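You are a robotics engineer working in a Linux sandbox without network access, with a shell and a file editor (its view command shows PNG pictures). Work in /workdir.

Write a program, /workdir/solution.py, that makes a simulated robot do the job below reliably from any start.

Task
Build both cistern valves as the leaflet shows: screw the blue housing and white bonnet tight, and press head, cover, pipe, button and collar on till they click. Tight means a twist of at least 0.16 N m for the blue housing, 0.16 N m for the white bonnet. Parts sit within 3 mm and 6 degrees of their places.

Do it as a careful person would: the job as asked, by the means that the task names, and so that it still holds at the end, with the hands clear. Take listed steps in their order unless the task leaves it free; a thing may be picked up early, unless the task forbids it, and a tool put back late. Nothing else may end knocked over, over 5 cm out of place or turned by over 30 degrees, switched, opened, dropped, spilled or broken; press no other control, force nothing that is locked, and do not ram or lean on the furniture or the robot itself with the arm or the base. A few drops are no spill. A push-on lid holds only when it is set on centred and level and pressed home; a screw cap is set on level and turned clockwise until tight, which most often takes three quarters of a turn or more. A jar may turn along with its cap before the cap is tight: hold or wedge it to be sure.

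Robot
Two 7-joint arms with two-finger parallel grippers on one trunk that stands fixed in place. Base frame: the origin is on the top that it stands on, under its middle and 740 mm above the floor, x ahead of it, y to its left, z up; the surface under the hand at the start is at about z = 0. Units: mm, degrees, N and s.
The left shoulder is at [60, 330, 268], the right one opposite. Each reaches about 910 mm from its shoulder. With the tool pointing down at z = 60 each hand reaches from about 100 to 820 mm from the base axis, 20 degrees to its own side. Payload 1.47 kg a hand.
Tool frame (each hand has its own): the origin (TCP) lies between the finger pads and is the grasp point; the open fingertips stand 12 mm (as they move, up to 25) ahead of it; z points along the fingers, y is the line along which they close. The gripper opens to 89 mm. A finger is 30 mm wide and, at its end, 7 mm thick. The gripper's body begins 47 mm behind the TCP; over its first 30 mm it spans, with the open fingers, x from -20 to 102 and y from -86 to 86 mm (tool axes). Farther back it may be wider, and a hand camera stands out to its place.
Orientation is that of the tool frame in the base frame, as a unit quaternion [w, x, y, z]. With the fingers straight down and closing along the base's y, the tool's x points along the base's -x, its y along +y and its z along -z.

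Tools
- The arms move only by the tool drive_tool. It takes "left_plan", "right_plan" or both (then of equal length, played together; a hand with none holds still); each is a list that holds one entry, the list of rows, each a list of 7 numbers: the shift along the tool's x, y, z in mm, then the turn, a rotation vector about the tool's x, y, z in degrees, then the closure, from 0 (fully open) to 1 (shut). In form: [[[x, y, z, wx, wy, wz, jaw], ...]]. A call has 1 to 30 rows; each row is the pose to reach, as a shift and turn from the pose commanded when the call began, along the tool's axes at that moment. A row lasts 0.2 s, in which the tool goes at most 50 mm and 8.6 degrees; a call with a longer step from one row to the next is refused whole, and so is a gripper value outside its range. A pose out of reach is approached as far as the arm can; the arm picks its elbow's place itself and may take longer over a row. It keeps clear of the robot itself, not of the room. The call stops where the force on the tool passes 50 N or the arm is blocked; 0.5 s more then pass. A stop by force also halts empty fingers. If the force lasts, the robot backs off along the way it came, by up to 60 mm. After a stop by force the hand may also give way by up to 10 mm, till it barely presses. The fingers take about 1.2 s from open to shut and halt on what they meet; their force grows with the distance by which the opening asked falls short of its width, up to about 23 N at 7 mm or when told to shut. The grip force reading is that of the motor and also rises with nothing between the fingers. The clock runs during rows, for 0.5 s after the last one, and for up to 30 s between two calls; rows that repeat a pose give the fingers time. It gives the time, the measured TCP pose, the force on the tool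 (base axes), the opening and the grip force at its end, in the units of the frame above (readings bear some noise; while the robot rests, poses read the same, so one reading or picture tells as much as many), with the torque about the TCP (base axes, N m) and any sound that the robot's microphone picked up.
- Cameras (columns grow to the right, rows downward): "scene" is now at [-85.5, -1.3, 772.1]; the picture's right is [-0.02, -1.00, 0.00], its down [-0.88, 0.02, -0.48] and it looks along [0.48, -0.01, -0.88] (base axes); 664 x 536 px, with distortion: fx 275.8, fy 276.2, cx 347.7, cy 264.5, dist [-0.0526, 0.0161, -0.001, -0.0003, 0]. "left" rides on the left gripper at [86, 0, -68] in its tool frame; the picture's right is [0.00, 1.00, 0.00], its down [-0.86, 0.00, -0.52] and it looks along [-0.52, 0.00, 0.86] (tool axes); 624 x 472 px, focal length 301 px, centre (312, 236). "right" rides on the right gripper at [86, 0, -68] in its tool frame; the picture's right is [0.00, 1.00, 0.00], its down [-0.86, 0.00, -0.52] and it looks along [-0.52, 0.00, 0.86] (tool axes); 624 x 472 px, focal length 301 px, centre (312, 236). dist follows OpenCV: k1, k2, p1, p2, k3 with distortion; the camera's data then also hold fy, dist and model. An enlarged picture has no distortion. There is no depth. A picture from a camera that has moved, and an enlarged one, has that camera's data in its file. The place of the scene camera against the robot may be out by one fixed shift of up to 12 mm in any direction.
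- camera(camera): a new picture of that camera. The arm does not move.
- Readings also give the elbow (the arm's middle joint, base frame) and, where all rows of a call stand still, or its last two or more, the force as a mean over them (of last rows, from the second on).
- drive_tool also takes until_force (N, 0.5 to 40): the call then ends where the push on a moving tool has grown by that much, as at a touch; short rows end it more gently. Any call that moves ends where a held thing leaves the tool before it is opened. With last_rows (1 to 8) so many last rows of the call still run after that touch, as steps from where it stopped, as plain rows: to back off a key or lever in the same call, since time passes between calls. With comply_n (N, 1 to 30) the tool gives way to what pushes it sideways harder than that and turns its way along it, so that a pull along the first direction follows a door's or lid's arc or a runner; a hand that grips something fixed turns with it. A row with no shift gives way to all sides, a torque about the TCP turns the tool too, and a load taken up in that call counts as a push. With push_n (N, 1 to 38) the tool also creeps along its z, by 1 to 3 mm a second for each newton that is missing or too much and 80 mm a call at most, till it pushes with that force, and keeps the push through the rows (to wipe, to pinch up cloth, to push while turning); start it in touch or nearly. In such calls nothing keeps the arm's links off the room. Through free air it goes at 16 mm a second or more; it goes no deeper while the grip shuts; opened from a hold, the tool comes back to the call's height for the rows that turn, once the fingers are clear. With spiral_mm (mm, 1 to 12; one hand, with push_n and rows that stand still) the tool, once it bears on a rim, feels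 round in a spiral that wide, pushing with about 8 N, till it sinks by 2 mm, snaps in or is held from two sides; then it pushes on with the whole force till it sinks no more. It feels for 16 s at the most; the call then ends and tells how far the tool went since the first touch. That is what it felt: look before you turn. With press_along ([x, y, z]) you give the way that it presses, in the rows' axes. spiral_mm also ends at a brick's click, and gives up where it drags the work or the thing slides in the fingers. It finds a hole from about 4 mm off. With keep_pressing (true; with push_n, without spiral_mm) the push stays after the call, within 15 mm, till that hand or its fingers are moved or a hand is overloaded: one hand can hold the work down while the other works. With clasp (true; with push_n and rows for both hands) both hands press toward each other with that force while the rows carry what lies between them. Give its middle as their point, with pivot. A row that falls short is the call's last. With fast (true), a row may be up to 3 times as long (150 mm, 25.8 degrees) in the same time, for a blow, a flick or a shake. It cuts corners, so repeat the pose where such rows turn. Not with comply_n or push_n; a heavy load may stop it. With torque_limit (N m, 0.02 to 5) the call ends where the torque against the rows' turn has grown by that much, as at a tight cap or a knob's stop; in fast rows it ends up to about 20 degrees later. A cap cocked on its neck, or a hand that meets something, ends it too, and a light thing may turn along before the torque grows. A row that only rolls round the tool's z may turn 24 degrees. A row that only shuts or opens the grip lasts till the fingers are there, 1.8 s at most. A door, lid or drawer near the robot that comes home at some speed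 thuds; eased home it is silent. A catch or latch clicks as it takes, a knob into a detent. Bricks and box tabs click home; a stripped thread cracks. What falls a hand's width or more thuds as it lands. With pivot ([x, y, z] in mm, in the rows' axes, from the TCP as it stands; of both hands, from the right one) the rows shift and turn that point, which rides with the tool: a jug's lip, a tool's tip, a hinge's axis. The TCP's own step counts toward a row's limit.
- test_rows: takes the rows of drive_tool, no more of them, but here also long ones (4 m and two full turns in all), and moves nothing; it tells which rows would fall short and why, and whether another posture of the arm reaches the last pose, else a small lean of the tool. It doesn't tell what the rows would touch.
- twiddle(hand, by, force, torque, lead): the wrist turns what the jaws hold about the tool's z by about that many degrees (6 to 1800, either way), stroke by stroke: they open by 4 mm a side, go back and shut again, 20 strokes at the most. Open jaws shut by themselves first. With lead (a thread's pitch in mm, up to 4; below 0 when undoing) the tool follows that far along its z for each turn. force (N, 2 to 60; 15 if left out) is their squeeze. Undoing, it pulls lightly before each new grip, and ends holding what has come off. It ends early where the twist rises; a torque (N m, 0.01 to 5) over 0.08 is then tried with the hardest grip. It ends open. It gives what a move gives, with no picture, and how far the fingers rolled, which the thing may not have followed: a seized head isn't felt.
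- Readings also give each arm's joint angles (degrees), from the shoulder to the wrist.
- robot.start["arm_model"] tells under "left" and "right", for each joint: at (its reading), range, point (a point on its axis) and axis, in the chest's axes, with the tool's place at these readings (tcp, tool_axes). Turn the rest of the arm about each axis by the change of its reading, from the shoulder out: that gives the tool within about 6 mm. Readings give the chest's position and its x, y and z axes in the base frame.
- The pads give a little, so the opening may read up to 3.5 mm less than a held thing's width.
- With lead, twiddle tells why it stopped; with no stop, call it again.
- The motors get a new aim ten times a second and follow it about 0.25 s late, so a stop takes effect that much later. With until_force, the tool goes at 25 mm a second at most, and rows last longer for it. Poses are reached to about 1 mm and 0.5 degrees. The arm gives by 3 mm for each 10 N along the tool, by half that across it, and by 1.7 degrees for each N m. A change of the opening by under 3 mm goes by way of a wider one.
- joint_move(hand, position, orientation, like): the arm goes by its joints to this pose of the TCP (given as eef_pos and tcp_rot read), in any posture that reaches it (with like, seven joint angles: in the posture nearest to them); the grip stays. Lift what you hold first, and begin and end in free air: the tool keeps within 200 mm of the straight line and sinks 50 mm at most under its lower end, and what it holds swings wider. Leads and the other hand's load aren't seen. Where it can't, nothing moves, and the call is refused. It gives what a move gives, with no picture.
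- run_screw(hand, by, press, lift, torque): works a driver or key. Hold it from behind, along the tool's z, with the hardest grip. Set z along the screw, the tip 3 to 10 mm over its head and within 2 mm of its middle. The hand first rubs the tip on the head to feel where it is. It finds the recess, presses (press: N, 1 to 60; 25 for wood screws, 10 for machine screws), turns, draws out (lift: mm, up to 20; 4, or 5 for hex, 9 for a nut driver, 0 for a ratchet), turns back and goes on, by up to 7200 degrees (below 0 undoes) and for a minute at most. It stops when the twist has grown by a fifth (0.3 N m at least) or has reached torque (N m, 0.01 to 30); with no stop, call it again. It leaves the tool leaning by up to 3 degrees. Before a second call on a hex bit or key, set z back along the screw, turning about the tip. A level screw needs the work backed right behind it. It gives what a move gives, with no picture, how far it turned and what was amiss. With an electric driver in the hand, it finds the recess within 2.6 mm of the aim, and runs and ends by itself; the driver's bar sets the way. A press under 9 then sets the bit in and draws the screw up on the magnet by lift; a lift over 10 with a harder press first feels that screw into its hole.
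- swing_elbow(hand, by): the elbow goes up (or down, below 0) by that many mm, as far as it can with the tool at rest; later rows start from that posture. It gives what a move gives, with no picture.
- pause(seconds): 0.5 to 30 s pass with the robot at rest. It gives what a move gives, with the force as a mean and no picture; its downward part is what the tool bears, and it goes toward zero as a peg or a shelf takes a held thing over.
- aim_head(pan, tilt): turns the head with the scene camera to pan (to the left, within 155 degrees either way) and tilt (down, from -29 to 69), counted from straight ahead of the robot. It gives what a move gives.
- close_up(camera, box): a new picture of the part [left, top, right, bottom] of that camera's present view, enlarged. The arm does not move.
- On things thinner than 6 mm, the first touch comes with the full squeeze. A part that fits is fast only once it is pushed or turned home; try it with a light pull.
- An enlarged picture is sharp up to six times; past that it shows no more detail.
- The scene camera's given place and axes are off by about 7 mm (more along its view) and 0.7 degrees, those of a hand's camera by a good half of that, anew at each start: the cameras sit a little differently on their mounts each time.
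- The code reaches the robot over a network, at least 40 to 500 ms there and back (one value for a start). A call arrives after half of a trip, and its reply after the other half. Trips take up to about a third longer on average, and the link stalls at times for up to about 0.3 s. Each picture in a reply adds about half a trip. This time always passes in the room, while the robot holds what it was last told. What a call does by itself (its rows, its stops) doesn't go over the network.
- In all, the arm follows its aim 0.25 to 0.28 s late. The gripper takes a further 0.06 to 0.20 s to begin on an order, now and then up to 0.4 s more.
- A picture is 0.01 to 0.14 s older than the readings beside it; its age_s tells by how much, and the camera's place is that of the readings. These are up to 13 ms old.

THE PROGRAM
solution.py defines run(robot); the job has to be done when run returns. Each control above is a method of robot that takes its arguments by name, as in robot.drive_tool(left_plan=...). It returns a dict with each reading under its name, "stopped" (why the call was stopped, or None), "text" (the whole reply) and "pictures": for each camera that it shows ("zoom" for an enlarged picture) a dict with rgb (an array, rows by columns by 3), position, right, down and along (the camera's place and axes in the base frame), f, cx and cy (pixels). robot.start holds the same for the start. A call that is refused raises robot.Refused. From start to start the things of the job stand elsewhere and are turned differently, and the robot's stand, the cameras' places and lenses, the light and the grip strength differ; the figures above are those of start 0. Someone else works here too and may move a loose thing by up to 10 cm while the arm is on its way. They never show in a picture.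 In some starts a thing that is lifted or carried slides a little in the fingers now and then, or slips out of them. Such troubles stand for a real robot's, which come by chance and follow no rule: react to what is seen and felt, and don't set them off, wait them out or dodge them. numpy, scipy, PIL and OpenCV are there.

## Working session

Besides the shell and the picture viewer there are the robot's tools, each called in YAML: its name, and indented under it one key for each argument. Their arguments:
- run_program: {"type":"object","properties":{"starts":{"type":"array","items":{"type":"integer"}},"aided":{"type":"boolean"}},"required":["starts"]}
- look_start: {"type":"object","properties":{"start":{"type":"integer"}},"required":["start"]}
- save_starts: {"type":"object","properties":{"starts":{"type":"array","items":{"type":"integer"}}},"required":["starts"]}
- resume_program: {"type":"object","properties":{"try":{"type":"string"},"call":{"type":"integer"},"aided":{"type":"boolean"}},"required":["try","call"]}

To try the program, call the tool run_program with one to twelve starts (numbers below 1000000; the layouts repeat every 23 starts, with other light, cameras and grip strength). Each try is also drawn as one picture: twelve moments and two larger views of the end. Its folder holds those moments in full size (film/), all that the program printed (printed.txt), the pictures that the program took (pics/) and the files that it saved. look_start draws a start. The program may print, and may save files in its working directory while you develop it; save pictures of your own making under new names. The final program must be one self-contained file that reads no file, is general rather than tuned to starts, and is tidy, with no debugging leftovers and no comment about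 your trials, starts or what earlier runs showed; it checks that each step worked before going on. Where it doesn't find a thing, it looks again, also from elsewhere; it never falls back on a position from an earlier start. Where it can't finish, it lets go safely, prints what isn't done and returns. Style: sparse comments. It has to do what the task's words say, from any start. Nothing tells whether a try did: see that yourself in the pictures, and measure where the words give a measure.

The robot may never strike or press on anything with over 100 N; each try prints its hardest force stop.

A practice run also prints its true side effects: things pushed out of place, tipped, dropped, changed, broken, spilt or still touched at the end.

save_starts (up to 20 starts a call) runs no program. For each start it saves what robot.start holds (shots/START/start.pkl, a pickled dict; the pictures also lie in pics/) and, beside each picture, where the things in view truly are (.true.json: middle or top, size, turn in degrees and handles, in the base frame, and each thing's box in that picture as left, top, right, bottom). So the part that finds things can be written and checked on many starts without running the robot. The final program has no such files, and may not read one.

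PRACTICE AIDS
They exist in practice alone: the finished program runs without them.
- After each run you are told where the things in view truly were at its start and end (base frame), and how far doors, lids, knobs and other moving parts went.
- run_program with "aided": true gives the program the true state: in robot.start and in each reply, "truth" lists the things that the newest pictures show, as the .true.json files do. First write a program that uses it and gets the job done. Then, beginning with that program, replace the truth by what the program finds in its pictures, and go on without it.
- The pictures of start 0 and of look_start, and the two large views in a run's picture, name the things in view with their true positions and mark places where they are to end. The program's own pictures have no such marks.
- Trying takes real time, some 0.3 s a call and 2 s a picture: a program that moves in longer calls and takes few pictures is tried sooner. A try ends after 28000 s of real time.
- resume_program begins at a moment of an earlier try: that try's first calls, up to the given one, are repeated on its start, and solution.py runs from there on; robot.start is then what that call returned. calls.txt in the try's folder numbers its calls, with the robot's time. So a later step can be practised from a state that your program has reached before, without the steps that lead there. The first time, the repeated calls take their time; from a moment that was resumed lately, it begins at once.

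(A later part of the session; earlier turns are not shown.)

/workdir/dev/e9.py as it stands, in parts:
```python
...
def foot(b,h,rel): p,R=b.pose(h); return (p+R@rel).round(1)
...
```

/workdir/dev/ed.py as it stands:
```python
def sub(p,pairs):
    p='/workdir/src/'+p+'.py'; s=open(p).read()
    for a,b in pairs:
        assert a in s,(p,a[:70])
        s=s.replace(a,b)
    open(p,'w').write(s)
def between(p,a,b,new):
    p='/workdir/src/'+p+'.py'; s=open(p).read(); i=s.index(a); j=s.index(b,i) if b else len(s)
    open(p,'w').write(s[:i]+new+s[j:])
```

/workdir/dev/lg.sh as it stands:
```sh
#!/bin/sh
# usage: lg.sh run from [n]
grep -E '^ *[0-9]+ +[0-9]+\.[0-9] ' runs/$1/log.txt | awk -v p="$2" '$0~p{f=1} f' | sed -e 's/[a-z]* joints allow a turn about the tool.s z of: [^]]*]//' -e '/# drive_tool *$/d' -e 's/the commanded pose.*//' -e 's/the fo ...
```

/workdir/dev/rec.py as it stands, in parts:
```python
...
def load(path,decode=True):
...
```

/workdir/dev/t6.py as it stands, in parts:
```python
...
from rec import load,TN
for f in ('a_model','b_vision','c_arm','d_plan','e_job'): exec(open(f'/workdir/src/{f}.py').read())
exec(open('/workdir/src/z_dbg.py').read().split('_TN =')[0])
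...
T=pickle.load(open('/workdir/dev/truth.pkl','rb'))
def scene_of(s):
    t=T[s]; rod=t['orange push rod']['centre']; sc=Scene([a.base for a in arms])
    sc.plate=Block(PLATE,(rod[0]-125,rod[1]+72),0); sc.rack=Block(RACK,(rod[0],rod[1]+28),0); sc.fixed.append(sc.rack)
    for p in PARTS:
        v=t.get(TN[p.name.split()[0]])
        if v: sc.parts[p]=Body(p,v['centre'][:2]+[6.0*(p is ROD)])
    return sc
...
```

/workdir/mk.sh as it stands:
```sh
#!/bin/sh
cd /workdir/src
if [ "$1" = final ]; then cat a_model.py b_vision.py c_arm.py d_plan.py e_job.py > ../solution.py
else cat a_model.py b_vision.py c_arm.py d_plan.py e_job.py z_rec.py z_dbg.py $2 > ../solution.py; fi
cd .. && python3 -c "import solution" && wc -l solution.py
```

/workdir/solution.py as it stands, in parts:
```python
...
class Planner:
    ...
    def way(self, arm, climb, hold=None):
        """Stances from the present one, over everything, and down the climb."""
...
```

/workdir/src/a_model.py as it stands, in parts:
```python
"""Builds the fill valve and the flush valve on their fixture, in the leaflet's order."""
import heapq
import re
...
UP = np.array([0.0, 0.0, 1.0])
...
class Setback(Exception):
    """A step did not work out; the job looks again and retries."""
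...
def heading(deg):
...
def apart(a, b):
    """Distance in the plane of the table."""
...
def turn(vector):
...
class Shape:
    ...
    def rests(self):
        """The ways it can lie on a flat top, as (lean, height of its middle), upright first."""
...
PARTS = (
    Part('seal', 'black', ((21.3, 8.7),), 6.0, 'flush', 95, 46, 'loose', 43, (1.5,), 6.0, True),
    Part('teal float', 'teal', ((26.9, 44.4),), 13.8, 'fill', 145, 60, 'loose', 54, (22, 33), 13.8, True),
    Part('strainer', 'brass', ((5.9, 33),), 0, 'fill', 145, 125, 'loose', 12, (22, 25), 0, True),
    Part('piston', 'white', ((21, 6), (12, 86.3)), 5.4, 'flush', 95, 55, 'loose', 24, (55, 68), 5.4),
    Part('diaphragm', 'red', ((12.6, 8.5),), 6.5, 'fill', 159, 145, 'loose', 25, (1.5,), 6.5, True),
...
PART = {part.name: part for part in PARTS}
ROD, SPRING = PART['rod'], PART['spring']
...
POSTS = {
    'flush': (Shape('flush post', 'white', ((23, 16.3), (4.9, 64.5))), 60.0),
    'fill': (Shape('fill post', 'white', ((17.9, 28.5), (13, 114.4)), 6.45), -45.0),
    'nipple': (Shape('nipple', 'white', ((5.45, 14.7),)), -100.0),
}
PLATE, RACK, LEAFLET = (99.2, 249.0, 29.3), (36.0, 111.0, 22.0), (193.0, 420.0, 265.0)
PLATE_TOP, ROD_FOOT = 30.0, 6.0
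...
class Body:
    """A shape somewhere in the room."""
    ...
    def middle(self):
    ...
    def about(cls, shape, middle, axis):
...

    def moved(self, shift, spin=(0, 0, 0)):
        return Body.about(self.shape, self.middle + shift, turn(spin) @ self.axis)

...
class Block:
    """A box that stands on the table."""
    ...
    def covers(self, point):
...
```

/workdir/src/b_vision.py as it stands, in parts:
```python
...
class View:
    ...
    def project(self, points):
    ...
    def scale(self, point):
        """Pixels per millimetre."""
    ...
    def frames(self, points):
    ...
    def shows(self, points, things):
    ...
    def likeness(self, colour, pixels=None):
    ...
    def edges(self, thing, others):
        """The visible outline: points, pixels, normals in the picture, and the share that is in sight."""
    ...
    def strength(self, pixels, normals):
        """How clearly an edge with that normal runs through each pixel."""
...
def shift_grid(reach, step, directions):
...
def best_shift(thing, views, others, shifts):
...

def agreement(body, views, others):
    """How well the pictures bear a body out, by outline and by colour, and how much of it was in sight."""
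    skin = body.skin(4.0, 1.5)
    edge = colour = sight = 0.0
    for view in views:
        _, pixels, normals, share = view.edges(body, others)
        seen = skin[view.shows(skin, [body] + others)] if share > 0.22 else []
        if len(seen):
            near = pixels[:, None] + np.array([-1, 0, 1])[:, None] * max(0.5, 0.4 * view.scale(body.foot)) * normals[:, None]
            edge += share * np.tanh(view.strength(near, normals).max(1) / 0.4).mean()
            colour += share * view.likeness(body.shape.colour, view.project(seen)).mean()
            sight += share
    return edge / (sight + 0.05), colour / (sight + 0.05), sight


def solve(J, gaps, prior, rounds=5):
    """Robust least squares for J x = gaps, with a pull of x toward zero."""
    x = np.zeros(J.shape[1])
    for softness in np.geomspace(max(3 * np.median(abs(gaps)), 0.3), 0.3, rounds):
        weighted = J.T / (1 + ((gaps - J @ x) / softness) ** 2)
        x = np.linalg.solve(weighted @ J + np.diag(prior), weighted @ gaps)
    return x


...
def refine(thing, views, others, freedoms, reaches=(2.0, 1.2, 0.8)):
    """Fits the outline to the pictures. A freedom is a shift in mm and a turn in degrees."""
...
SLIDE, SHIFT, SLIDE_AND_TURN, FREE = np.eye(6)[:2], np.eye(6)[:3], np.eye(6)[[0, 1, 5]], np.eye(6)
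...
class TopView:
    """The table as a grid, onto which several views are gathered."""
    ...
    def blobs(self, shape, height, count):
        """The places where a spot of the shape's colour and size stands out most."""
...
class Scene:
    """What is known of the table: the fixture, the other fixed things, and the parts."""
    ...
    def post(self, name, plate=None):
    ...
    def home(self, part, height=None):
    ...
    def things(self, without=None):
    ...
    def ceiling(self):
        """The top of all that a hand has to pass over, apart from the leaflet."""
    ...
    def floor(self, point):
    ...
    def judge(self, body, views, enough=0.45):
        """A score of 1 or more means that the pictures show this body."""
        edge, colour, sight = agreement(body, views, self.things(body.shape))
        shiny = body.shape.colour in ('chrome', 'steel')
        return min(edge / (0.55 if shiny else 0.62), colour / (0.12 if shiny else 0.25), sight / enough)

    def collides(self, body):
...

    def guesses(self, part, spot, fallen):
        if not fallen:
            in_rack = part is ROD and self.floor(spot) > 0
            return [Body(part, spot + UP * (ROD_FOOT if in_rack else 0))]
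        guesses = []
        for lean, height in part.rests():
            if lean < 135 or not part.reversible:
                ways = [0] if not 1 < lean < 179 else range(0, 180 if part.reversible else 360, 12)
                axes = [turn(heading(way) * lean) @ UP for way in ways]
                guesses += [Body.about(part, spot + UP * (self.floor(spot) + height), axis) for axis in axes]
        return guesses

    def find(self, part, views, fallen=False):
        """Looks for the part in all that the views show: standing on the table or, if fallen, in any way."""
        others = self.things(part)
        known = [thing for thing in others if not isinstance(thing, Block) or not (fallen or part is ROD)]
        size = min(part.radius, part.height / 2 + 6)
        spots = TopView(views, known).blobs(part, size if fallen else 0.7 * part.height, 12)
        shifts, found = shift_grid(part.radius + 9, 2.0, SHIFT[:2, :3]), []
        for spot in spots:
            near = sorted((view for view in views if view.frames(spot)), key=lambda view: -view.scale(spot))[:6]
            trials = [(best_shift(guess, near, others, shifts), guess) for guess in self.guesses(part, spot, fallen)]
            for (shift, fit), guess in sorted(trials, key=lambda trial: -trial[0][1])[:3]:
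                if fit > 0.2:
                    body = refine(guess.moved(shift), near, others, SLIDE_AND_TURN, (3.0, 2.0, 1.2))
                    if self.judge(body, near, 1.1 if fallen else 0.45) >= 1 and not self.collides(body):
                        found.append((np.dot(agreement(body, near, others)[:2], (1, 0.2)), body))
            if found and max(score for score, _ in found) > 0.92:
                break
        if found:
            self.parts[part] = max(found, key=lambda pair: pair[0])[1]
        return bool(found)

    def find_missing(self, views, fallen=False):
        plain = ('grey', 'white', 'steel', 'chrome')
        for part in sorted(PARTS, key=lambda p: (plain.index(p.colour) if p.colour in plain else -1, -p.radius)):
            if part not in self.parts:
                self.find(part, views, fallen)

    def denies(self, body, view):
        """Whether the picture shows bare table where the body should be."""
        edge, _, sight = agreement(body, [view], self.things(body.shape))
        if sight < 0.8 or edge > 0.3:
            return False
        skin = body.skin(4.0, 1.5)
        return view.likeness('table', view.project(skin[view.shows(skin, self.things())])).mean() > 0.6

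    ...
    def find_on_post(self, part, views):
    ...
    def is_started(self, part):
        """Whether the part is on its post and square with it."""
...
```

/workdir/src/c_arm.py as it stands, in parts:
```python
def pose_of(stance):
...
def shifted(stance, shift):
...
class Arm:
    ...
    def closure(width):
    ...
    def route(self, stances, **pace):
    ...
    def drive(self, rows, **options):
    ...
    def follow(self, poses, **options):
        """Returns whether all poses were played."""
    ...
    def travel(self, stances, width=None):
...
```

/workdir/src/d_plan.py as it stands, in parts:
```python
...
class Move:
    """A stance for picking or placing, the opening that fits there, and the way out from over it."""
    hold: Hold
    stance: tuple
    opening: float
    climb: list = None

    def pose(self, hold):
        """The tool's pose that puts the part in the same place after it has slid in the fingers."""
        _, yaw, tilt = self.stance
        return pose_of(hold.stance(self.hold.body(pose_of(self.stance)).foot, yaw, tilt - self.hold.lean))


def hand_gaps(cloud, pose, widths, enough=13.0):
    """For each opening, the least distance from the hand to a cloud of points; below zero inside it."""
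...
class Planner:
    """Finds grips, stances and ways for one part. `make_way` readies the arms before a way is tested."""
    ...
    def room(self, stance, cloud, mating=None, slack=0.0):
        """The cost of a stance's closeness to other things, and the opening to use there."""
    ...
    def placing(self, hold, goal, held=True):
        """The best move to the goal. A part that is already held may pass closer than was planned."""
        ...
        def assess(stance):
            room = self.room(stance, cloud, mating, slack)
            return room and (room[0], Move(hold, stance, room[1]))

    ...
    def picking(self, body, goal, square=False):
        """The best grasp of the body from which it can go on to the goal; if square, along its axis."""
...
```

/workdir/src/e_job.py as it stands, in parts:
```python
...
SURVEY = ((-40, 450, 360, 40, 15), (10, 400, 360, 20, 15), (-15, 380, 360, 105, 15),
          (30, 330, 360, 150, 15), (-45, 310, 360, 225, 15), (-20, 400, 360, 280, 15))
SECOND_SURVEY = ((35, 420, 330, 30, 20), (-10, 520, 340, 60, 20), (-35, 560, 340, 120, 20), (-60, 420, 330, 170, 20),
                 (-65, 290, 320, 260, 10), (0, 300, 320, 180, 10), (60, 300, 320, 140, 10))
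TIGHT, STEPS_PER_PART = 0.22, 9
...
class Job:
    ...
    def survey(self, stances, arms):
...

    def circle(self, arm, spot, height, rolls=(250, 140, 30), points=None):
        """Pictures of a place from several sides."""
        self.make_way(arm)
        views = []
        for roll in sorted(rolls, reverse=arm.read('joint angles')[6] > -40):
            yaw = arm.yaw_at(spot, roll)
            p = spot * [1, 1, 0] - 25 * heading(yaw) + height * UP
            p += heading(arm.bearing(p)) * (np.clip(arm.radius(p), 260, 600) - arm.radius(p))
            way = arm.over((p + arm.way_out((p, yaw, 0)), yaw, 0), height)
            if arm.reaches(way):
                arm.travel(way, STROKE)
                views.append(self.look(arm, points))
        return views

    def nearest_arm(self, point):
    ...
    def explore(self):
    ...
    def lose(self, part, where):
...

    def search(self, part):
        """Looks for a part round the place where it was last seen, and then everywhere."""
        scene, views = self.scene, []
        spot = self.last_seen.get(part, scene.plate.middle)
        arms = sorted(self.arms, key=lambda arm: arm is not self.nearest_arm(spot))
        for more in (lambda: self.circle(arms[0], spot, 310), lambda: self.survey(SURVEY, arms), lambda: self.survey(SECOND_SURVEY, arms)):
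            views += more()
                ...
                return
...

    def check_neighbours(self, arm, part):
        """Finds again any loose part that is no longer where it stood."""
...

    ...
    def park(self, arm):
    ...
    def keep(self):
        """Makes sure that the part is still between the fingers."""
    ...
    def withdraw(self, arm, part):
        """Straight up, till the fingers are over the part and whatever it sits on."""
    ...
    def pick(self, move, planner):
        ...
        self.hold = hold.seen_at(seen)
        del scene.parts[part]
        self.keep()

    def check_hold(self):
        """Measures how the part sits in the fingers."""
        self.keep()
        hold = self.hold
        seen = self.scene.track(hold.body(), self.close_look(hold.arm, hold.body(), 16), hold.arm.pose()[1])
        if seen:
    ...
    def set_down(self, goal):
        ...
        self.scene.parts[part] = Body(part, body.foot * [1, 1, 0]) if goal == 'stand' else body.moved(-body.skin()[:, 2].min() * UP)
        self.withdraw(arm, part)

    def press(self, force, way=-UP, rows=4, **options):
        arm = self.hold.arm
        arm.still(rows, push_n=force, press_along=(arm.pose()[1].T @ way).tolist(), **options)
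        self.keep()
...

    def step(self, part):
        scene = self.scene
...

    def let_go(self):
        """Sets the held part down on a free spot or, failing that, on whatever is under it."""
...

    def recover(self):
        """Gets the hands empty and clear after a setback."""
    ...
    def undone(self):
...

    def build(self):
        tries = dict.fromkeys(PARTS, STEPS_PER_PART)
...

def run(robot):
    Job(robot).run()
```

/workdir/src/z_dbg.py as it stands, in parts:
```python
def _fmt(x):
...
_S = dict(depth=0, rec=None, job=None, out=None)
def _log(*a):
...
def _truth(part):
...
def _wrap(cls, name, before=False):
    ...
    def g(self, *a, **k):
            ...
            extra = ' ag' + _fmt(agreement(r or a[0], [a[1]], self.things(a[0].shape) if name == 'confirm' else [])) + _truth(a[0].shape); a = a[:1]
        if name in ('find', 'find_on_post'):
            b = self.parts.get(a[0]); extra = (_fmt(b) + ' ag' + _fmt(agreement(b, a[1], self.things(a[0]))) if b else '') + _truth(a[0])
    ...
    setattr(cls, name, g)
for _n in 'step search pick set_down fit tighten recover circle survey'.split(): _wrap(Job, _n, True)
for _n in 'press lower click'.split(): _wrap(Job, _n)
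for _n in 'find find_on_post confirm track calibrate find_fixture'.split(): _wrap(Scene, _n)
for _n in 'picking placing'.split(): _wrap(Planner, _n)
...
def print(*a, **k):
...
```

View /tmp/m.png

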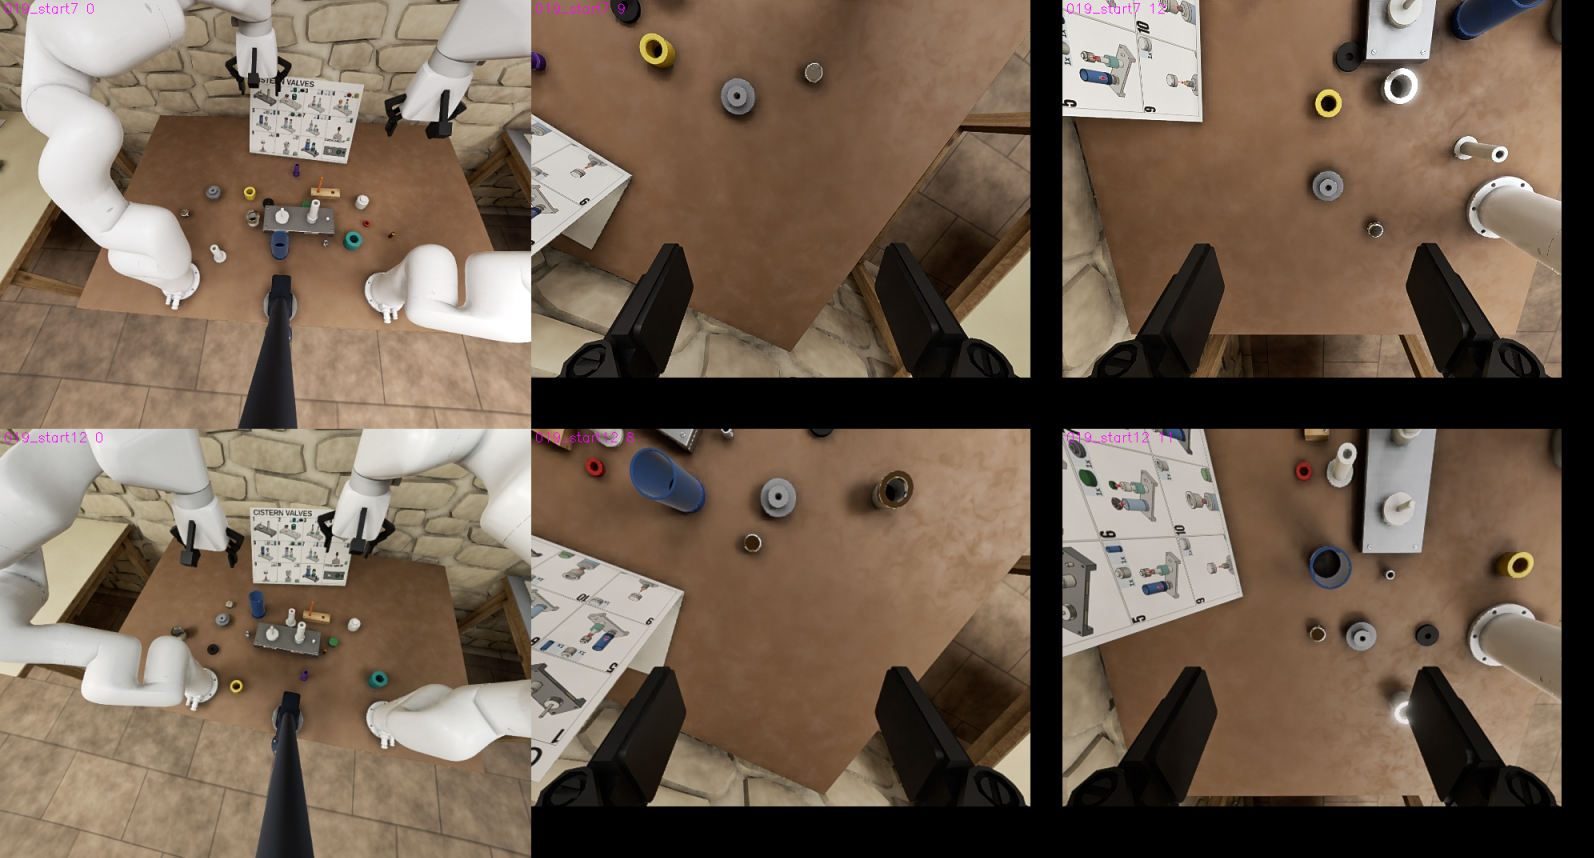

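```bash
cd /workdir; sed -i 's/rod\[1\]+28/rod[1]-28/' dev/t6.py; (python3 dev/t6.py 0 1 2 3 4 5 6 7 8 9 10 11 > /tmp/a.txt &  python3 dev/t6.py 12 13 14 15 16 17 18 19 20 21 22 > /tmp/b.txt; wait); cat /tmp/a.txt /tmp/b.txt | cut -c1-170; python3 -c "
import pickle; T=pickle.load(open('dev/truth.pkl','rb')); print(sorted(T)); print([len(T[k]) for k in sorted(T)])"
```

```text
7 cover <move <hold left [-9.0, 0.0, 27.3] 0.0> ([371.5, -81.1, 27.3] 160.00 0.00) open 54 c2> 1.9 4.7
9 strainer <move <hold left [-12.0, 0.0, 47.1] 0.0> ([269.0, 7.0, 47.1] 90.00 0.00) open 28 c2> 3.5 2.8
9 spring <move <hold left [-2.9, 0.0, 38.3] 31.0> ([186.0, 306.0, 34.3] 80.00 31.00) open 32 c4> 4.0 2.0
11 teal float <move <hold right [15.3, 0.0, 47.7] -31.0> ([183.2, -385.0, 48.7] -170.00 -31.00) open 70 c4> 13.0 1.2
13 yellow float <move <hold left [11.2, 0.0, 42.4] -31.0> ([181.2, 381.0, 42.1] 180.00 -31.00) open 59 c4> 13.0 0.9
13 spring <move <hold left [6.6, 0.0, 36.1] -31.0> ([175.3, 268.2, 34.3] 100.00 -31.00) open 32 c4> 13.0 0.7
14 bonnet <move <hold right [9.1, 0.0, 39.1] -31.0> ([108.2, -218.4, 38.2] -110.00 -31.00) open 58 c4> 13.0 0.8
15 piston <move <hold left [32.3, 0.0, 78.9] -31.0> ([212.9, 367.7, 84.3] 140.00 -31.00) open 40 c4> 13.0 1.0
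17 yellow float <move <hold left [11.2, 0.0, 42.4] -31.0> ([191.5, 352.8, 42.1] 160.00 -31.00) open 59 c4> 13.0 0.7
19 bonnet <move <hold right [9.1, 0.0, 39.1] -31.0> ([121.0, -213.7, 38.2] -90.00 -31.00) open 58 c4> 13.0 1.1
[0, 1, 2, 3, 4, 5, 6, 7, 8, 9, 10, 11, 12, 13, 14, 15, 16, 17, 18, 19]
[16, 15, 16, 15, 16, 16, 15, 16, 16, 16, 15, 16, 15, 16, 16, 15, 16, 16, 16, 15]Traceback (most recent call last):
  File "/workdir/dev/t6.py", line 21, in <module>
    sc=scene_of(s)
  File "/workdir/dev/t6.py", line 13, in scene_of
    t=T[s]; rod=t['orange push rod']['centre']; sc=Scene([a.base for a in arms])
      ~^^^
KeyError: 20
```

```bash
cd /workdir; grep -l 'left the tool' runs/*/log.txt; for r in 019_start12 019_start3 019_start5; do echo == $r; dev/lg.sh $r 'left the tool' 22 230 | grep -v '^ *[0-9]* *[0-9.]* *! '; done
```

```text
runs/018_start3/log.txt
runs/018_start8/log.txt
runs/019_start12/log.txt
runs/019_start3/log.txt
runs/019_start5/log.txt
== 019_start12
 374  755.6   # drive_tool heard: thud | stopped in row 13 (left hand): the held thing left the tool; 
 374  755.6 PRINT collar: stopped in row 13 (left hand): the held thing left the tool; 
 374  755.6 > recover
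 376  759.1 > step collar
 376  759.1  > search collar
 376  759.1   > circle left [318.5, 151.9, 255.9] 310
 385  772.2   < circle -> (. . .)  (8s)
 385  772.2   = find collar (. . .) -> True <collar [350.9, 427.5, 0.0] lean 0.0> ag(0.61 0.70 2.00) TRUE [350.0, 433.0] z[0.0, 42.0] tilt 180 
 385  772.2 > step collar
 387  772.2   = placing <hold left [0.0, 0.0, 46.5] 0.0> post -> <move <hold left [0.0, 0.0, 46.5] 0.0> ([295.6, 109.3, 206.5] 66.87 0.00) open 68 c2> refusals 0 
 387  772.2  = picking <collar [350.9, 427.5, 0.0] lean 0.0> post -> <move <hold left [0.0, 0.0, 46.5] 0.0> ([350.9, 427.5, 46.5] 128.52 0.00) open 68 c2> refusals 0 
 387  772.2  > pick <move <hold left [0.0, 0.0, 46.5] 0.0> ([350.9, 427.5, 46.5] 128.52 0.00) open 68 c2> .
 390  778.7   = confirm <collar [350.9, 427.5, 0.0] lean 0.0> -> <collar [351.1, 431.9, 0.0] lean 0.0>  ag(0.48 0.44 1.00) TRUE [350.0, 433.0] z[0.0, 42.0] tilt 180 
 390  778.7 PRINT collar: the collar has shifted
 390  778.7 > recover
 391  781.7 > step collar
 393  781.7   = placing <hold left [0.0, 0.0, 46.5] 0.0> post -> <move <hold left [0.0, 0.0, 46.5] 0.0> ([295.6, 109.3, 206.5] 66.87 0.00) open 68 c2> refusals 0 
 393  781.7  = picking <collar [351.1, 431.9, 0.0] lean 0.0> post -> <move <hold left [0.0, 0.0, 46.5] 0.0> ([351.1, 431.9, 46.5] 129.29 0.00) open 68 c2> refusals 0 
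== 019_start3
 377  827.8   # drive_tool heard: thud | stopped in row 11 (left hand): the held thing left the tool; 
 377  827.8 PRINT button: stopped in row 11 (left hand): the held thing left the tool; 
 377  827.8 > recover
 379  831.2 > step button
 379  831.2  > search button
 379  831.2   > circle left [290.9, 296.8, 232.5] 310
 388  846.1   < circle -> (. . .)  (9s)
 388  846.1   = find button (. . .) -> True <button [289.8, 346.2, 0.0] lean 0.0> ag(0.95 0.50 3.00) TRUE [290.0, 347.0] z[0.0, 18.0] tilt 0 
 388  846.1 > step button
 390  846.1   = placing <hold left [1.2, 0.0, 30.4] -12.0> post -> <move <hold left [1.2, 0.0, 30.4] -12.0> ([192.8, 154.7, 222.9] 68.31 -12.00) open 46 c4> refusals 0 
 390  846.1  = picking <button [289.8, 346.2, 0.0] lean 0.0> post -> <move <hold left [1.2, 0.0, 30.4] -12.0> ([291.9, 341.4, 29.9] 114.02 -12.00) open 46 c2> refusals 0 
 390  846.1  > pick <move <hold left [1.2, 0.0, 30.4] -12.0> ([291.9, 341.4, 29.9] 114.02 -12.00) open 46 c2> .
 393  852.9   = confirm <button [289.8, 346.2, 0.0] lean 0.0> -> <button [289.9, 346.1, 0.0] lean 0.0>  ag(0.83 0.47 1.00) TRUE [290.0, 347.0] z[0.0, 18.0] tilt 0 
 397  859.5  < pick -> None <button [289.5, 345.9, -0.0] lean 0.1> F[-0.2, -0.5, -0.3] w29.6 g26.6 (6s)
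 398  861.6  > fit
 399  861.6   = placing <hold left [0.8, 0.0, 30.9] -12.0> post -> <move <hold left [0.8, 0.0, 30.9] -12.0> ([192.6, 154.2, 223.4] 68.31 -12.01) open 46 c4> refusals 0 
 401  864.8   = track <button [197.1, 160.3, 220.9] lean 0.2> -> None  ag(0.64 0.46 1.00) TRUE [197.0, 161.0] z[221.0, 239.0] tilt 0 
 405  870.9   = lower 193.00 -> None <button [194.1, 159.2, 193.7] lean 0.1> F[0.3, 1.0, 2.4] w29.6 g26.5 
 406  872.6    = press 9 -> None <button [194.7, 158.3, 193.4] lean 0.1> F[-0.1, 0.8, 7.2] w29.6 g26.5 
 407  874.4     # drive_tool heard: snap
== 019_start5
 288  627.3  # drive_tool stopped in row 4 (right hand): the held thing left the tool; 
 288  627.3 PRINT pipe: stopped in row 4 (right hand): the held thing left the tool; 
 288  627.3 > recover
 291  632.0 > step pipe
 291  632.0  > search pipe
 291  632.0   > circle left [358.7, 84.3, 108.0] 310
 302  653.4   < circle -> (. . .)  (23s)
 302  653.4   = find pipe (. . .) -> True <pipe [360.4, 84.5, 0.0] lean 0.0> ag(0.74 0.68 2.93) TRUE [362.0, 84.0] z[0.0, 60.0] tilt 0 
 302  653.4 > step pipe
 305  687.5   = placing <hold right [3.1, 0.0, 63.5] -12.0> post -> <move <hold right [3.1, 0.0, 63.5] -12.0> ([301.0, -106.8, 92.8] -225.43 -12.00) open 34 c2> refusals 0 
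 305  687.5  = picking <pipe [360.4, 84.5, 0.0] lean 0.0> post -> <move <hold right [3.1, 0.0, 63.5] -12.0> ([370.2, 86.9, 62.8] -165.93 -12.00) open 34 c2> refusals 0 (66s)
 305  687.5  > pick <move <hold right [3.1, 0.0, 63.5] -12.0> ([370.2, 86.9, 62.8] -165.93 -12.00) open 34 c2> .
 308  695.4   = confirm <pipe [360.4, 84.5, 0.0] lean 0.0> -> <pipe [361.0, 84.7, 0.0] lean 0.0>  ag(0.86 0.63 1.00) TRUE [362.0, 84.0] z[0.0, 60.0] tilt 0 
 312  701.2  < pick -> None <pipe [360.9, 85.1, -0.0] lean 0.0> F[-0.3, -0.8, 1.0] w17.6 g27.5 (7s)
 313  703.3  > fit
 314  703.3   = placing <hold right [3.6, 0.0, 63.1] -12.1> post -> <move <hold right [3.6, 0.0, 63.1] -12.1> ([300.8, -106.5, 92.4] -225.43 -12.15) open 34 c2> refusals 0 
 316  707.6   = track <pipe [295.1, -100.2, 65.1] lean 0.4> -> None  ag(0.64 0.44 0.99) TRUE [294.0, -100.0] z[65.0, 125.0] tilt 0 
 318  711.0    # drive_tool stopped in row 4 (right hand): UNTIL; 
 319  712.5    = press 5 -> None <pipe [295.0, -99.4, 35.1] lean 0.3> F[0.6, 0.5, -0.2] w17.6 g28.4 
 320  713.9    # drive_tool heard: snap
 320  713.9   = lower 30.00 -> None <pipe [294.6, -100.0, 30.1] lean 0.2> F[-0.1, -2.7, 2.0] w17.6 g27.8 (3s)
```

```bash
cd /workdir; cat > dev/t7.py <<'EOF'
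"""synthetic: a part against the plate's edge, at its turn and at the start"""
import sys; sys.path.insert(0,'/workdir/dev')
from t6 import *
def scene(part,spot,late):
    sc=Scene([a.base for a in arms]); sc.plate=Block(PLATE,(295,-50),0); sc.rack=Block(RACK,(420,-150),0); sc.fixed.append(sc.rack)
    sc.parts[ROD]=Body(ROD,(420,-122,6))
    if late:
        for p in PARTS[:PARTS.index(part)]: sc.parts[p]=sc.home(p)
    sc.parts[part]=Body(part,spot); return sc
for n in sys.argv[1:]:
    part=PART[n]; out=[]
    for y in (-170,-140,-115,-95,-70,-40,10):
        row=''
        for late in (1,0):
            sc=scene(part,(344.6+part.radius-0.5,y,0),late); pl=Planner(sc,arms,part,lambda a:0); m=pl.picking(sc.parts[part],'post' if late else 'stand')
            g=m and min(hand_gaps(pl.cloud,pose_of(m.stance),(part.width,m.opening)))
            row+=f'{g:.1f}/' if m else '--/'
            if m: break
        out.append(row)
    print(n,' '.join(out),flush=True)
EOF
(timeout 550 python3 dev/t7.py cover diaphragm head pipe bonnet > /tmp/a.txt & timeout 550 python3 dev/t7.py button spring collar seal strainer 'yellow float' > /tmp/b.txt; wait); cat /tmp/a.txt /tmp/b.txt
```

```text
cover 7.0/ 6.2/ 1.4/ --/6.0/ 3.9/ 11.4/ 12.5/
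diaphragm 4.6/ 5.4/ --/4.5/ --/2.7/ 1.6/ 6.1/ 4.0/
head 6.6/ 5.6/ 1.8/ 3.2/ 5.1/ 11.6/ 13.0/
pipe 10.7/ 10.6/ 8.0/ 9.9/ 9.7/ 10.6/ 12.4/
bonnet 9.7/ 5.6/ 5.1/ 7.3/ 2.6/ 5.6/ 9.5/
button 10.8/ 6.1/ 8.4/ 8.4/ 8.4/ 6.5/ 8.4/
spring 4.0/ 4.6/ 4.6/ 4.6/ 4.6/ 4.6/ 4.6/
collar 11.1/ 10.4/ 10.7/ 10.7/ 10.7/ 9.7/ 10.7/
seal 5.9/ 5.8/ 4.7/ 7.4/ 8.6/ 10.8/ 10.8/
strainer 2.4/ 2.4/ 2.8/ 2.8/ 2.8/ 2.4/ 2.4/
yellow float 7.9/ 9.8/ 5.5/ 7.7/ 6.9/ 11.0/ 9.9/
```

```bash
cd /workdir; cp -r src /tmp/src_019; cat > /tmp/e.py <<'EOF'
import sys; sys.path.insert(0,'/workdir/dev')
from ed import *
sub('a_model',[('''    def moved(self, shift, spin=(0, 0, 0)):
        return Block(''','''    def escape(self, points, margin):
        """The shortest level shift that takes the points that far from the block's sides."""
        q = (points - self.middle) @ self.R
        out = (abs(q) - self.size / 2)[:, :2]
        nearest = out.max(1).argmin()
        side = out[nearest].argmax()
        return self.R[:, side] * np.sign(q[nearest, side]) * max(margin - out[nearest, side], 0)

    def moved(self, shift, spin=(0, 0, 0)):
        return Block(''')])
between('b_vision','def agreement(','def solve(','''def outline_fits(body, view, others):
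    """For each visible point of the outline, how clearly the picture has an edge there; and the share in sight."""
    _, pixels, normals, share = view.edges(body, others)
    if share <= 0.22:
        return np.zeros(0), 0.0
    near = pixels[:, None] + np.array([-1, 0, 1])[:, None] * max(0.5, 0.4 * view.scale(body.foot)) * normals[:, None]
    return np.tanh(view.strength(near, normals).max(1) / 0.4), share


def evidence(body, views, others):
    """Grows with each stretch of the outline that the pictures show, and falls with each that they lack."""
    return sum((outline_fits(body, view, others)[0] - 0.45).sum() for view in views)


def agreement(body, views, others):
    """How well the pictures bear a body out, by outline and by colour, and how much of it was in sight."""
    skin = body.skin(4.0, 1.5)
    edge = colour = sight = 0.0
    for view in views:
        fits, share = outline_fits(body, view, others)
        seen = skin[view.shows(skin, [body] + others)] if share else []
        if len(seen):
            edge += share * fits.mean()
            colour += share * view.likeness(body.shape.colour, view.project(seen)).mean()
            sight += share
    return edge / (sight + 0.05), colour / (sight + 0.05), sight


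''')
sub('b_vision',[('colour / (0.12 if shiny else 0.25)','colour / (0.07 if shiny else 0.25)')])
between('b_vision','    def guesses(','    def denies(','''    def guesses(self, part, spot, fallen):
        """For each way of resting, the bodies to try at that spot."""
        if not fallen:
            in_rack = part is ROD and self.floor(spot) > 0
            return [[Body(part, spot + UP * (ROD_FOOT if in_rack else 0))]]
        guesses = []
        for lean, height in part.rests():
            if lean < 135 or not part.reversible:
                ways = [0] if not 1 < lean < 179 else range(0, 180 if part.reversible else 360, 12)
                axes = [turn(heading(way) * lean) @ UP for way in ways]
                guesses.append([Body.about(part, spot + UP * (self.floor(spot) + height), axis) for axis in axes])
        return guesses

    def sighting(self, part, spot, views, fallen):
        """The pose of the part near that spot that explains the pictures best, or None."""
        others, bodies = self.things(part), []
        shifts = shift_grid(part.radius + 9, 2.0, SHIFT[:2, :3])
        for guesses in self.guesses(part, spot, fallen):
            trials = sorted(((*best_shift(guess, views, others, shifts), guess) for guess in guesses), key=lambda trial: -trial[1])
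            bodies += [refine(guess.moved(shift), views, others, SLIDE_AND_TURN, (3.0, 2.0, 1.2)) for shift, fit, guess in trials[:4] if fit > 0.2]
        bodies = [body for body in bodies if self.judge(body, views, 1.1 if fallen else 0.45) >= 1 and not self.collides(body)]
        return max(bodies, key=lambda body: evidence(body, views, others), default=None)

    def sightings(self, part, views, fallen=False):
        """Where the views may show the part, the likeliest first: standing on the table or, if fallen, in any way."""
        others, found = self.things(part), []
        known = [thing for thing in others if not isinstance(thing, Block) or not (fallen or part is ROD)]
        height = min(part.radius, part.height / 2 + 6) if fallen else 0.7 * part.height
        for spot in TopView(views, known).blobs(part, height, 12):
            near = sorted((view for view in views if view.frames(spot)), key=lambda view: -view.scale(spot))[:6]
            if body := self.sighting(part, spot, near, fallen):
                found.append((np.dot(agreement(body, near, others)[:2], (1, 0.2)), body))
                if found[-1][0] > 0.92:
                    break
        return [body for _, body in sorted(found, key=lambda pair: -pair[0])]

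    def find_missing(self, views):
        plain = ('grey', 'white', 'steel', 'chrome')
        for part in sorted(PARTS, key=lambda p: (plain.index(p.colour) if p.colour in plain else -1, -p.radius)):
            if part not in self.parts and (found := self.sightings(part, views)):
                self.parts[part] = found[0]

''')
sub('e_job',[('def circle(self, arm, spot, height, rolls=(250, 140, 30), points=None):','def circle(self, arm, spot, height, points=None, beyond=-25):'),
('for roll in sorted(rolls, reverse','for roll in sorted((30, 140, 250), reverse'),
('p = spot * [1, 1, 0] - 25 * heading(yaw)','p = spot * [1, 1, 0] + beyond * heading(yaw)')])
between('e_job','    def search(','    def check_neighbours','''    def examine(self, body):
        """Takes close pictures of a loose part from all sides. Returns whether they show it."""
        scene, part, spot = self.scene, body.shape, body.middle * [1, 1, 0]
        region = np.concatenate([body.skin(15.0) + shift for shift in 22 * np.r_[np.eye(3), -np.eye(3)]])
        views = self.circle(self.nearest_arm(spot), spot, scene.ceiling() + 50, region, beyond=50)
        if seen := scene.sighting(part, spot, views, fallen=True):
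            scene.parts[part] = seen
        return bool(seen)

    def search(self, part):
        """Looks for a part round the place where it was last seen, and then everywhere."""
        scene, views, examined = self.scene, [], []
        spot = self.last_seen.get(part, scene.plate.middle)
        arms = sorted(self.arms, key=lambda arm: arm is not self.nearest_arm(spot))
        for more in (lambda: self.circle(arms[0], spot, 310), lambda: self.survey(SURVEY, arms), lambda: self.survey(SECOND_SURVEY, arms)):
            views += more()
            if scene.find_on_post(part, views):
                return
            for body in scene.sightings(part, views, fallen=True)[:3]:
                if all(apart(body.middle, place) > 12 for place in examined):
                    examined.append(body.middle)
                    if self.examine(body):
                        return
        raise Setback(f'the {part.name} was not found')

''')
sub('e_job',[('''        del scene.parts[part]
        self.keep()
''','''        del scene.parts[part]
        self.keep()
        aside = scene.plate.escape(seen.skin(3.0), 3.0)
        if aside.any() and seen.middle[2] - seen.shape.height / 2 < PLATE_TOP / 2 and not scene.plate.covers(seen.middle):
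            # The plate's edge overhangs.
            if not arm.follow([(p + aside + rise * UP, R) for rise in (1, 1, 10, 20, 32)], until_force=12):
                raise Setback(f'the {part.name} caught on the plate')
''')])
sub('e_job',[('''        self.withdraw(arm, part)

    def press''','''        self.withdraw(arm, part)
        if self.fell:
            self.examine(self.scene.parts[part]) or self.lose(part, body.middle)

    def press''')])
EOF
python3 /tmp/e.py; grep -n "find(" src/*.py | head
```

```text
(no output)
```

```bash
cd /workdir; cat > /tmp/e.py <<'EOF'
import sys; sys.path.insert(0,'/workdir/dev')
from ed import *
sub('a_model',[('import heapq','import copy\nimport heapq')])
between('b_vision','        if not fallen:\n            in_rack','        for lean, height in part.rests():\n            if lean < 135','''        in_rack = part is ROD and self.rack is not None and self.rack.covers(spot)
        guesses = [[Body(part, spot + UP * ROD_FOOT * in_rack)]] if in_rack or not fallen else []
''')
sub('b_vision',[('        for lean, height in part.rests():\n            if lean < 135','        for lean, height in part.rests() * fallen:\n            if lean < 135')])
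sub('d_plan',[('''    """A stance for picking or placing, the opening that fits there, and the way out from over it."""
    hold: Hold
    stance: tuple
    opening: float
''','''    """A stance for picking or placing, how cramped it is, the opening that fits there, and the way out from over it."""
    hold: Hold
    stance: tuple
    cramp: float
    opening: float
'''),('Move(hold, stance, room[1])','Move(hold, stance, *room)')])
sub('e_job',[('''        if self.fell:
            self.examine(self.scene.parts[part]) or self.lose(part, body.middle)
''','''        if not self.examine(self.scene.parts[part]):
            self.lose(part, body.middle)
'''),('''            if scene.find_on_post(part, views):
                return
            for body in''','''            for body in'''),('''                    if self.examine(body):
                        return
''','''                    if self.examine(body):
                        return
            if scene.find_on_post(part, views):
                return
''')])
between('e_job','    def step(','    def let_go','''    def bring(self, part, goals):
        """Takes the part to the first of the goals that it can be gripped for. Returns whether there was one."""
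        planner = self.planner(part)
        for goal in goals:
            if move := planner.picking(self.scene.parts[part], goal):
                self.pick(move, planner)
                move.hold.arm.travel(move.climb)
                self.fit() if goal == 'post' else self.set_down(goal)
                return True
        return False

    def clear_posts(self):
        """Moves out the parts that would be hard to reach once the posts beside them are built up."""
        scene = self.scene
        for i, part in enumerate(PARTS):
            body = scene.parts.get(part)
            if body and part is not ROD and any(apart(body.foot, scene.post(name).foot) < 95 for name in POSTS):
                later = copy.copy(scene)
                later.parts = scene.parts | {other: scene.home(other) for other in PARTS[:i]}
                then = Planner(later, self.arms, part, self.make_way).picking(body, 'post')
                if not then or then.cramp > 3.5:
                    now = self.planner(part).picking(body, 'stand')
                    if now and (not then or now.cramp < then.cramp - 1):
                        self.bring(part, ['stand'])

    def clear_round(self, body):
        """Moves a loose neighbour out of the way. Returns whether there was one."""
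        near = [other for other in self.scene.parts.values() if 0 < apart(other.middle, body.middle) < 75 + other.shape.radius]
        loose = [other for other in near if other.foot[2] < 1 and other.lean < 4]
        return any(self.bring(other.shape, ['stand']) for other in sorted(loose, key=lambda other: apart(other.middle, body.middle)))

    def step(self, part):
        scene = self.scene
        if part not in scene.parts:
            return self.search(part)
        body, planner = scene.parts[part], self.planner(part)
        if scene.is_started(part) and (move := planner.picking(body, 'post', square=part.joint == 'screw')):
            self.pick(move, planner)
            return self.fit(started=True)
        can_stand = part is not ROD
        goals = ['post'] * (body.lean < 35 or not can_stand) + ['stand'] * can_stand + ['lie'] * (body.lean >= 35)
        if not self.bring(part, goals) and not self.clear_round(body):
            self.lose(part, body.middle)
            raise Setback(f'no grip on the {part.name} was found')

''')
between('e_job','    def build(','def run(robot)','''    def attempt(self, action, *arguments):
        try:
            action(*arguments)
        except Setback as setback:
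            print(f'Setback: {setback}')
            self.recover()

    def build(self):
        self.attempt(self.clear_posts)
        tries = dict.fromkeys(PARTS, STEPS_PER_PART)
        while (undone := self.undone()) and tries[part := undone[0]]:
            tries[part] -= 1
            self.link.heard.clear()
            self.attempt(self.step, part)
            if 'pop' in self.link.heard:
                self.secured -= {other for other in PARTS if other.joint == 'click' and other.post == part.post}

    def run(self):
        try:
            self.explore()
            self.build()
            for arm in self.arms:
                self.park(arm)
        except Setback as setback:
            print(setback)
        left = [part.name for part in self.undone()] if self.scene.plate else ['all']
        print('Not done: ' + ', '.join(left) if left else 'Both valves are built.')


''')
sub('z_dbg',[("if name in ('find', 'find_on_post'):","if name in ('sighting', 'sightings'): extra = _truth(a[0])\n        if name == 'examine': extra = _fmt(job.scene.parts.get(a[0].shape)) + _truth(a[0].shape)\n        if name in ('find', 'find_on_post'):"),
("'step search pick","'step search examine pick"),("'find find_on_post confirm","'sightings find_on_post confirm"),
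("> 2400:","> _S.get('cap', 3000):")])
EOF
python3 /tmp/e.py
cat > src/x_drop.py <<'EOF'


def _drop(job, part, rng):
    scene = job.scene; planner = job.planner(part)
    move = planner.picking(scene.parts[part], 'post')
    if not move: return False
    job.pick(move, planner); arm = move.hold.arm
    planner = job.planner(part); place = planner.placing(job.hold, 'post')
    poses = arm.route(move.climb + planner.way(arm, place.climb, job.hold)[1:-1] + [shifted(move.climb[-1], 0)][:0]) if False else None
    up = arm.route(move.climb)
    if rng.random() < 0.2 and len(up) > 2:
        poses = up; k = int(rng.integers(1, len(up)))
    else:
        arm.travel(move.climb); poses = arm.route(planner.way(arm, place.climb, job.hold)[:3])[:28]; k = int(rng.integers(0, max(len(poses) - 1, 1)))
    poses = poses[:k + 3] or [arm.pose()]
    rows = arm.rows(poses)
    for row in rows[k:]: row[6] = arm.closure(min(part.width + 25, 89))
    rows += [rows[-1]] * 2
    arm.drive(rows); arm.jaw = rows[-1][6]
    _log('DROPPED', part.name, 'at', _fmt(job.hold.body(poses[min(k + 1, len(poses) - 1)])))
    hold, job.hold = job.hold, None
    job.lose(part, hold.body().middle); job.recover()
    return True

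def _build(job):
    rng = np.random.default_rng(int(abs(job.scene.plate.middle[1]) * 1000) + int(abs(job.link.robot.start['left_eef_pos'][0]) * 10))
    _S['cap'] = 2700
    def fit(self, started=False):
        _log('RECOVERED (held for post)', self.hold.part.name, _fmt(self.hold), _truth(self.hold.part)); self.done = True; self.set_down('lie')
    Job.fit = fit
    for i in rng.permutation(len(PARTS)):
        part = PARTS[i]
        if part not in job.scene.parts or job.scene.parts[part].lean > 4: continue
        _log('TRIAL', part.name)
        try:
            if not _drop(job, part, rng): continue
        except Setback as e:
            _log('PRINT pre-drop', e); job.recover(); continue
        job.done = False
        for n in range(8):
            job.attempt(job.step, part)
            b = job.scene.parts.get(part)
            if job.done or b and b.lean < 4 and part is not ROD:
                _log('RESULT ok', part.name, 'steps', n + 1, _fmt(b), _truth(part)); break
        else: _log('RESULT FAIL', part.name, _truth(part))
Job.build = _build
EOF
./mk.sh dev x_drop.py
```

```text
1765 solution.py
```

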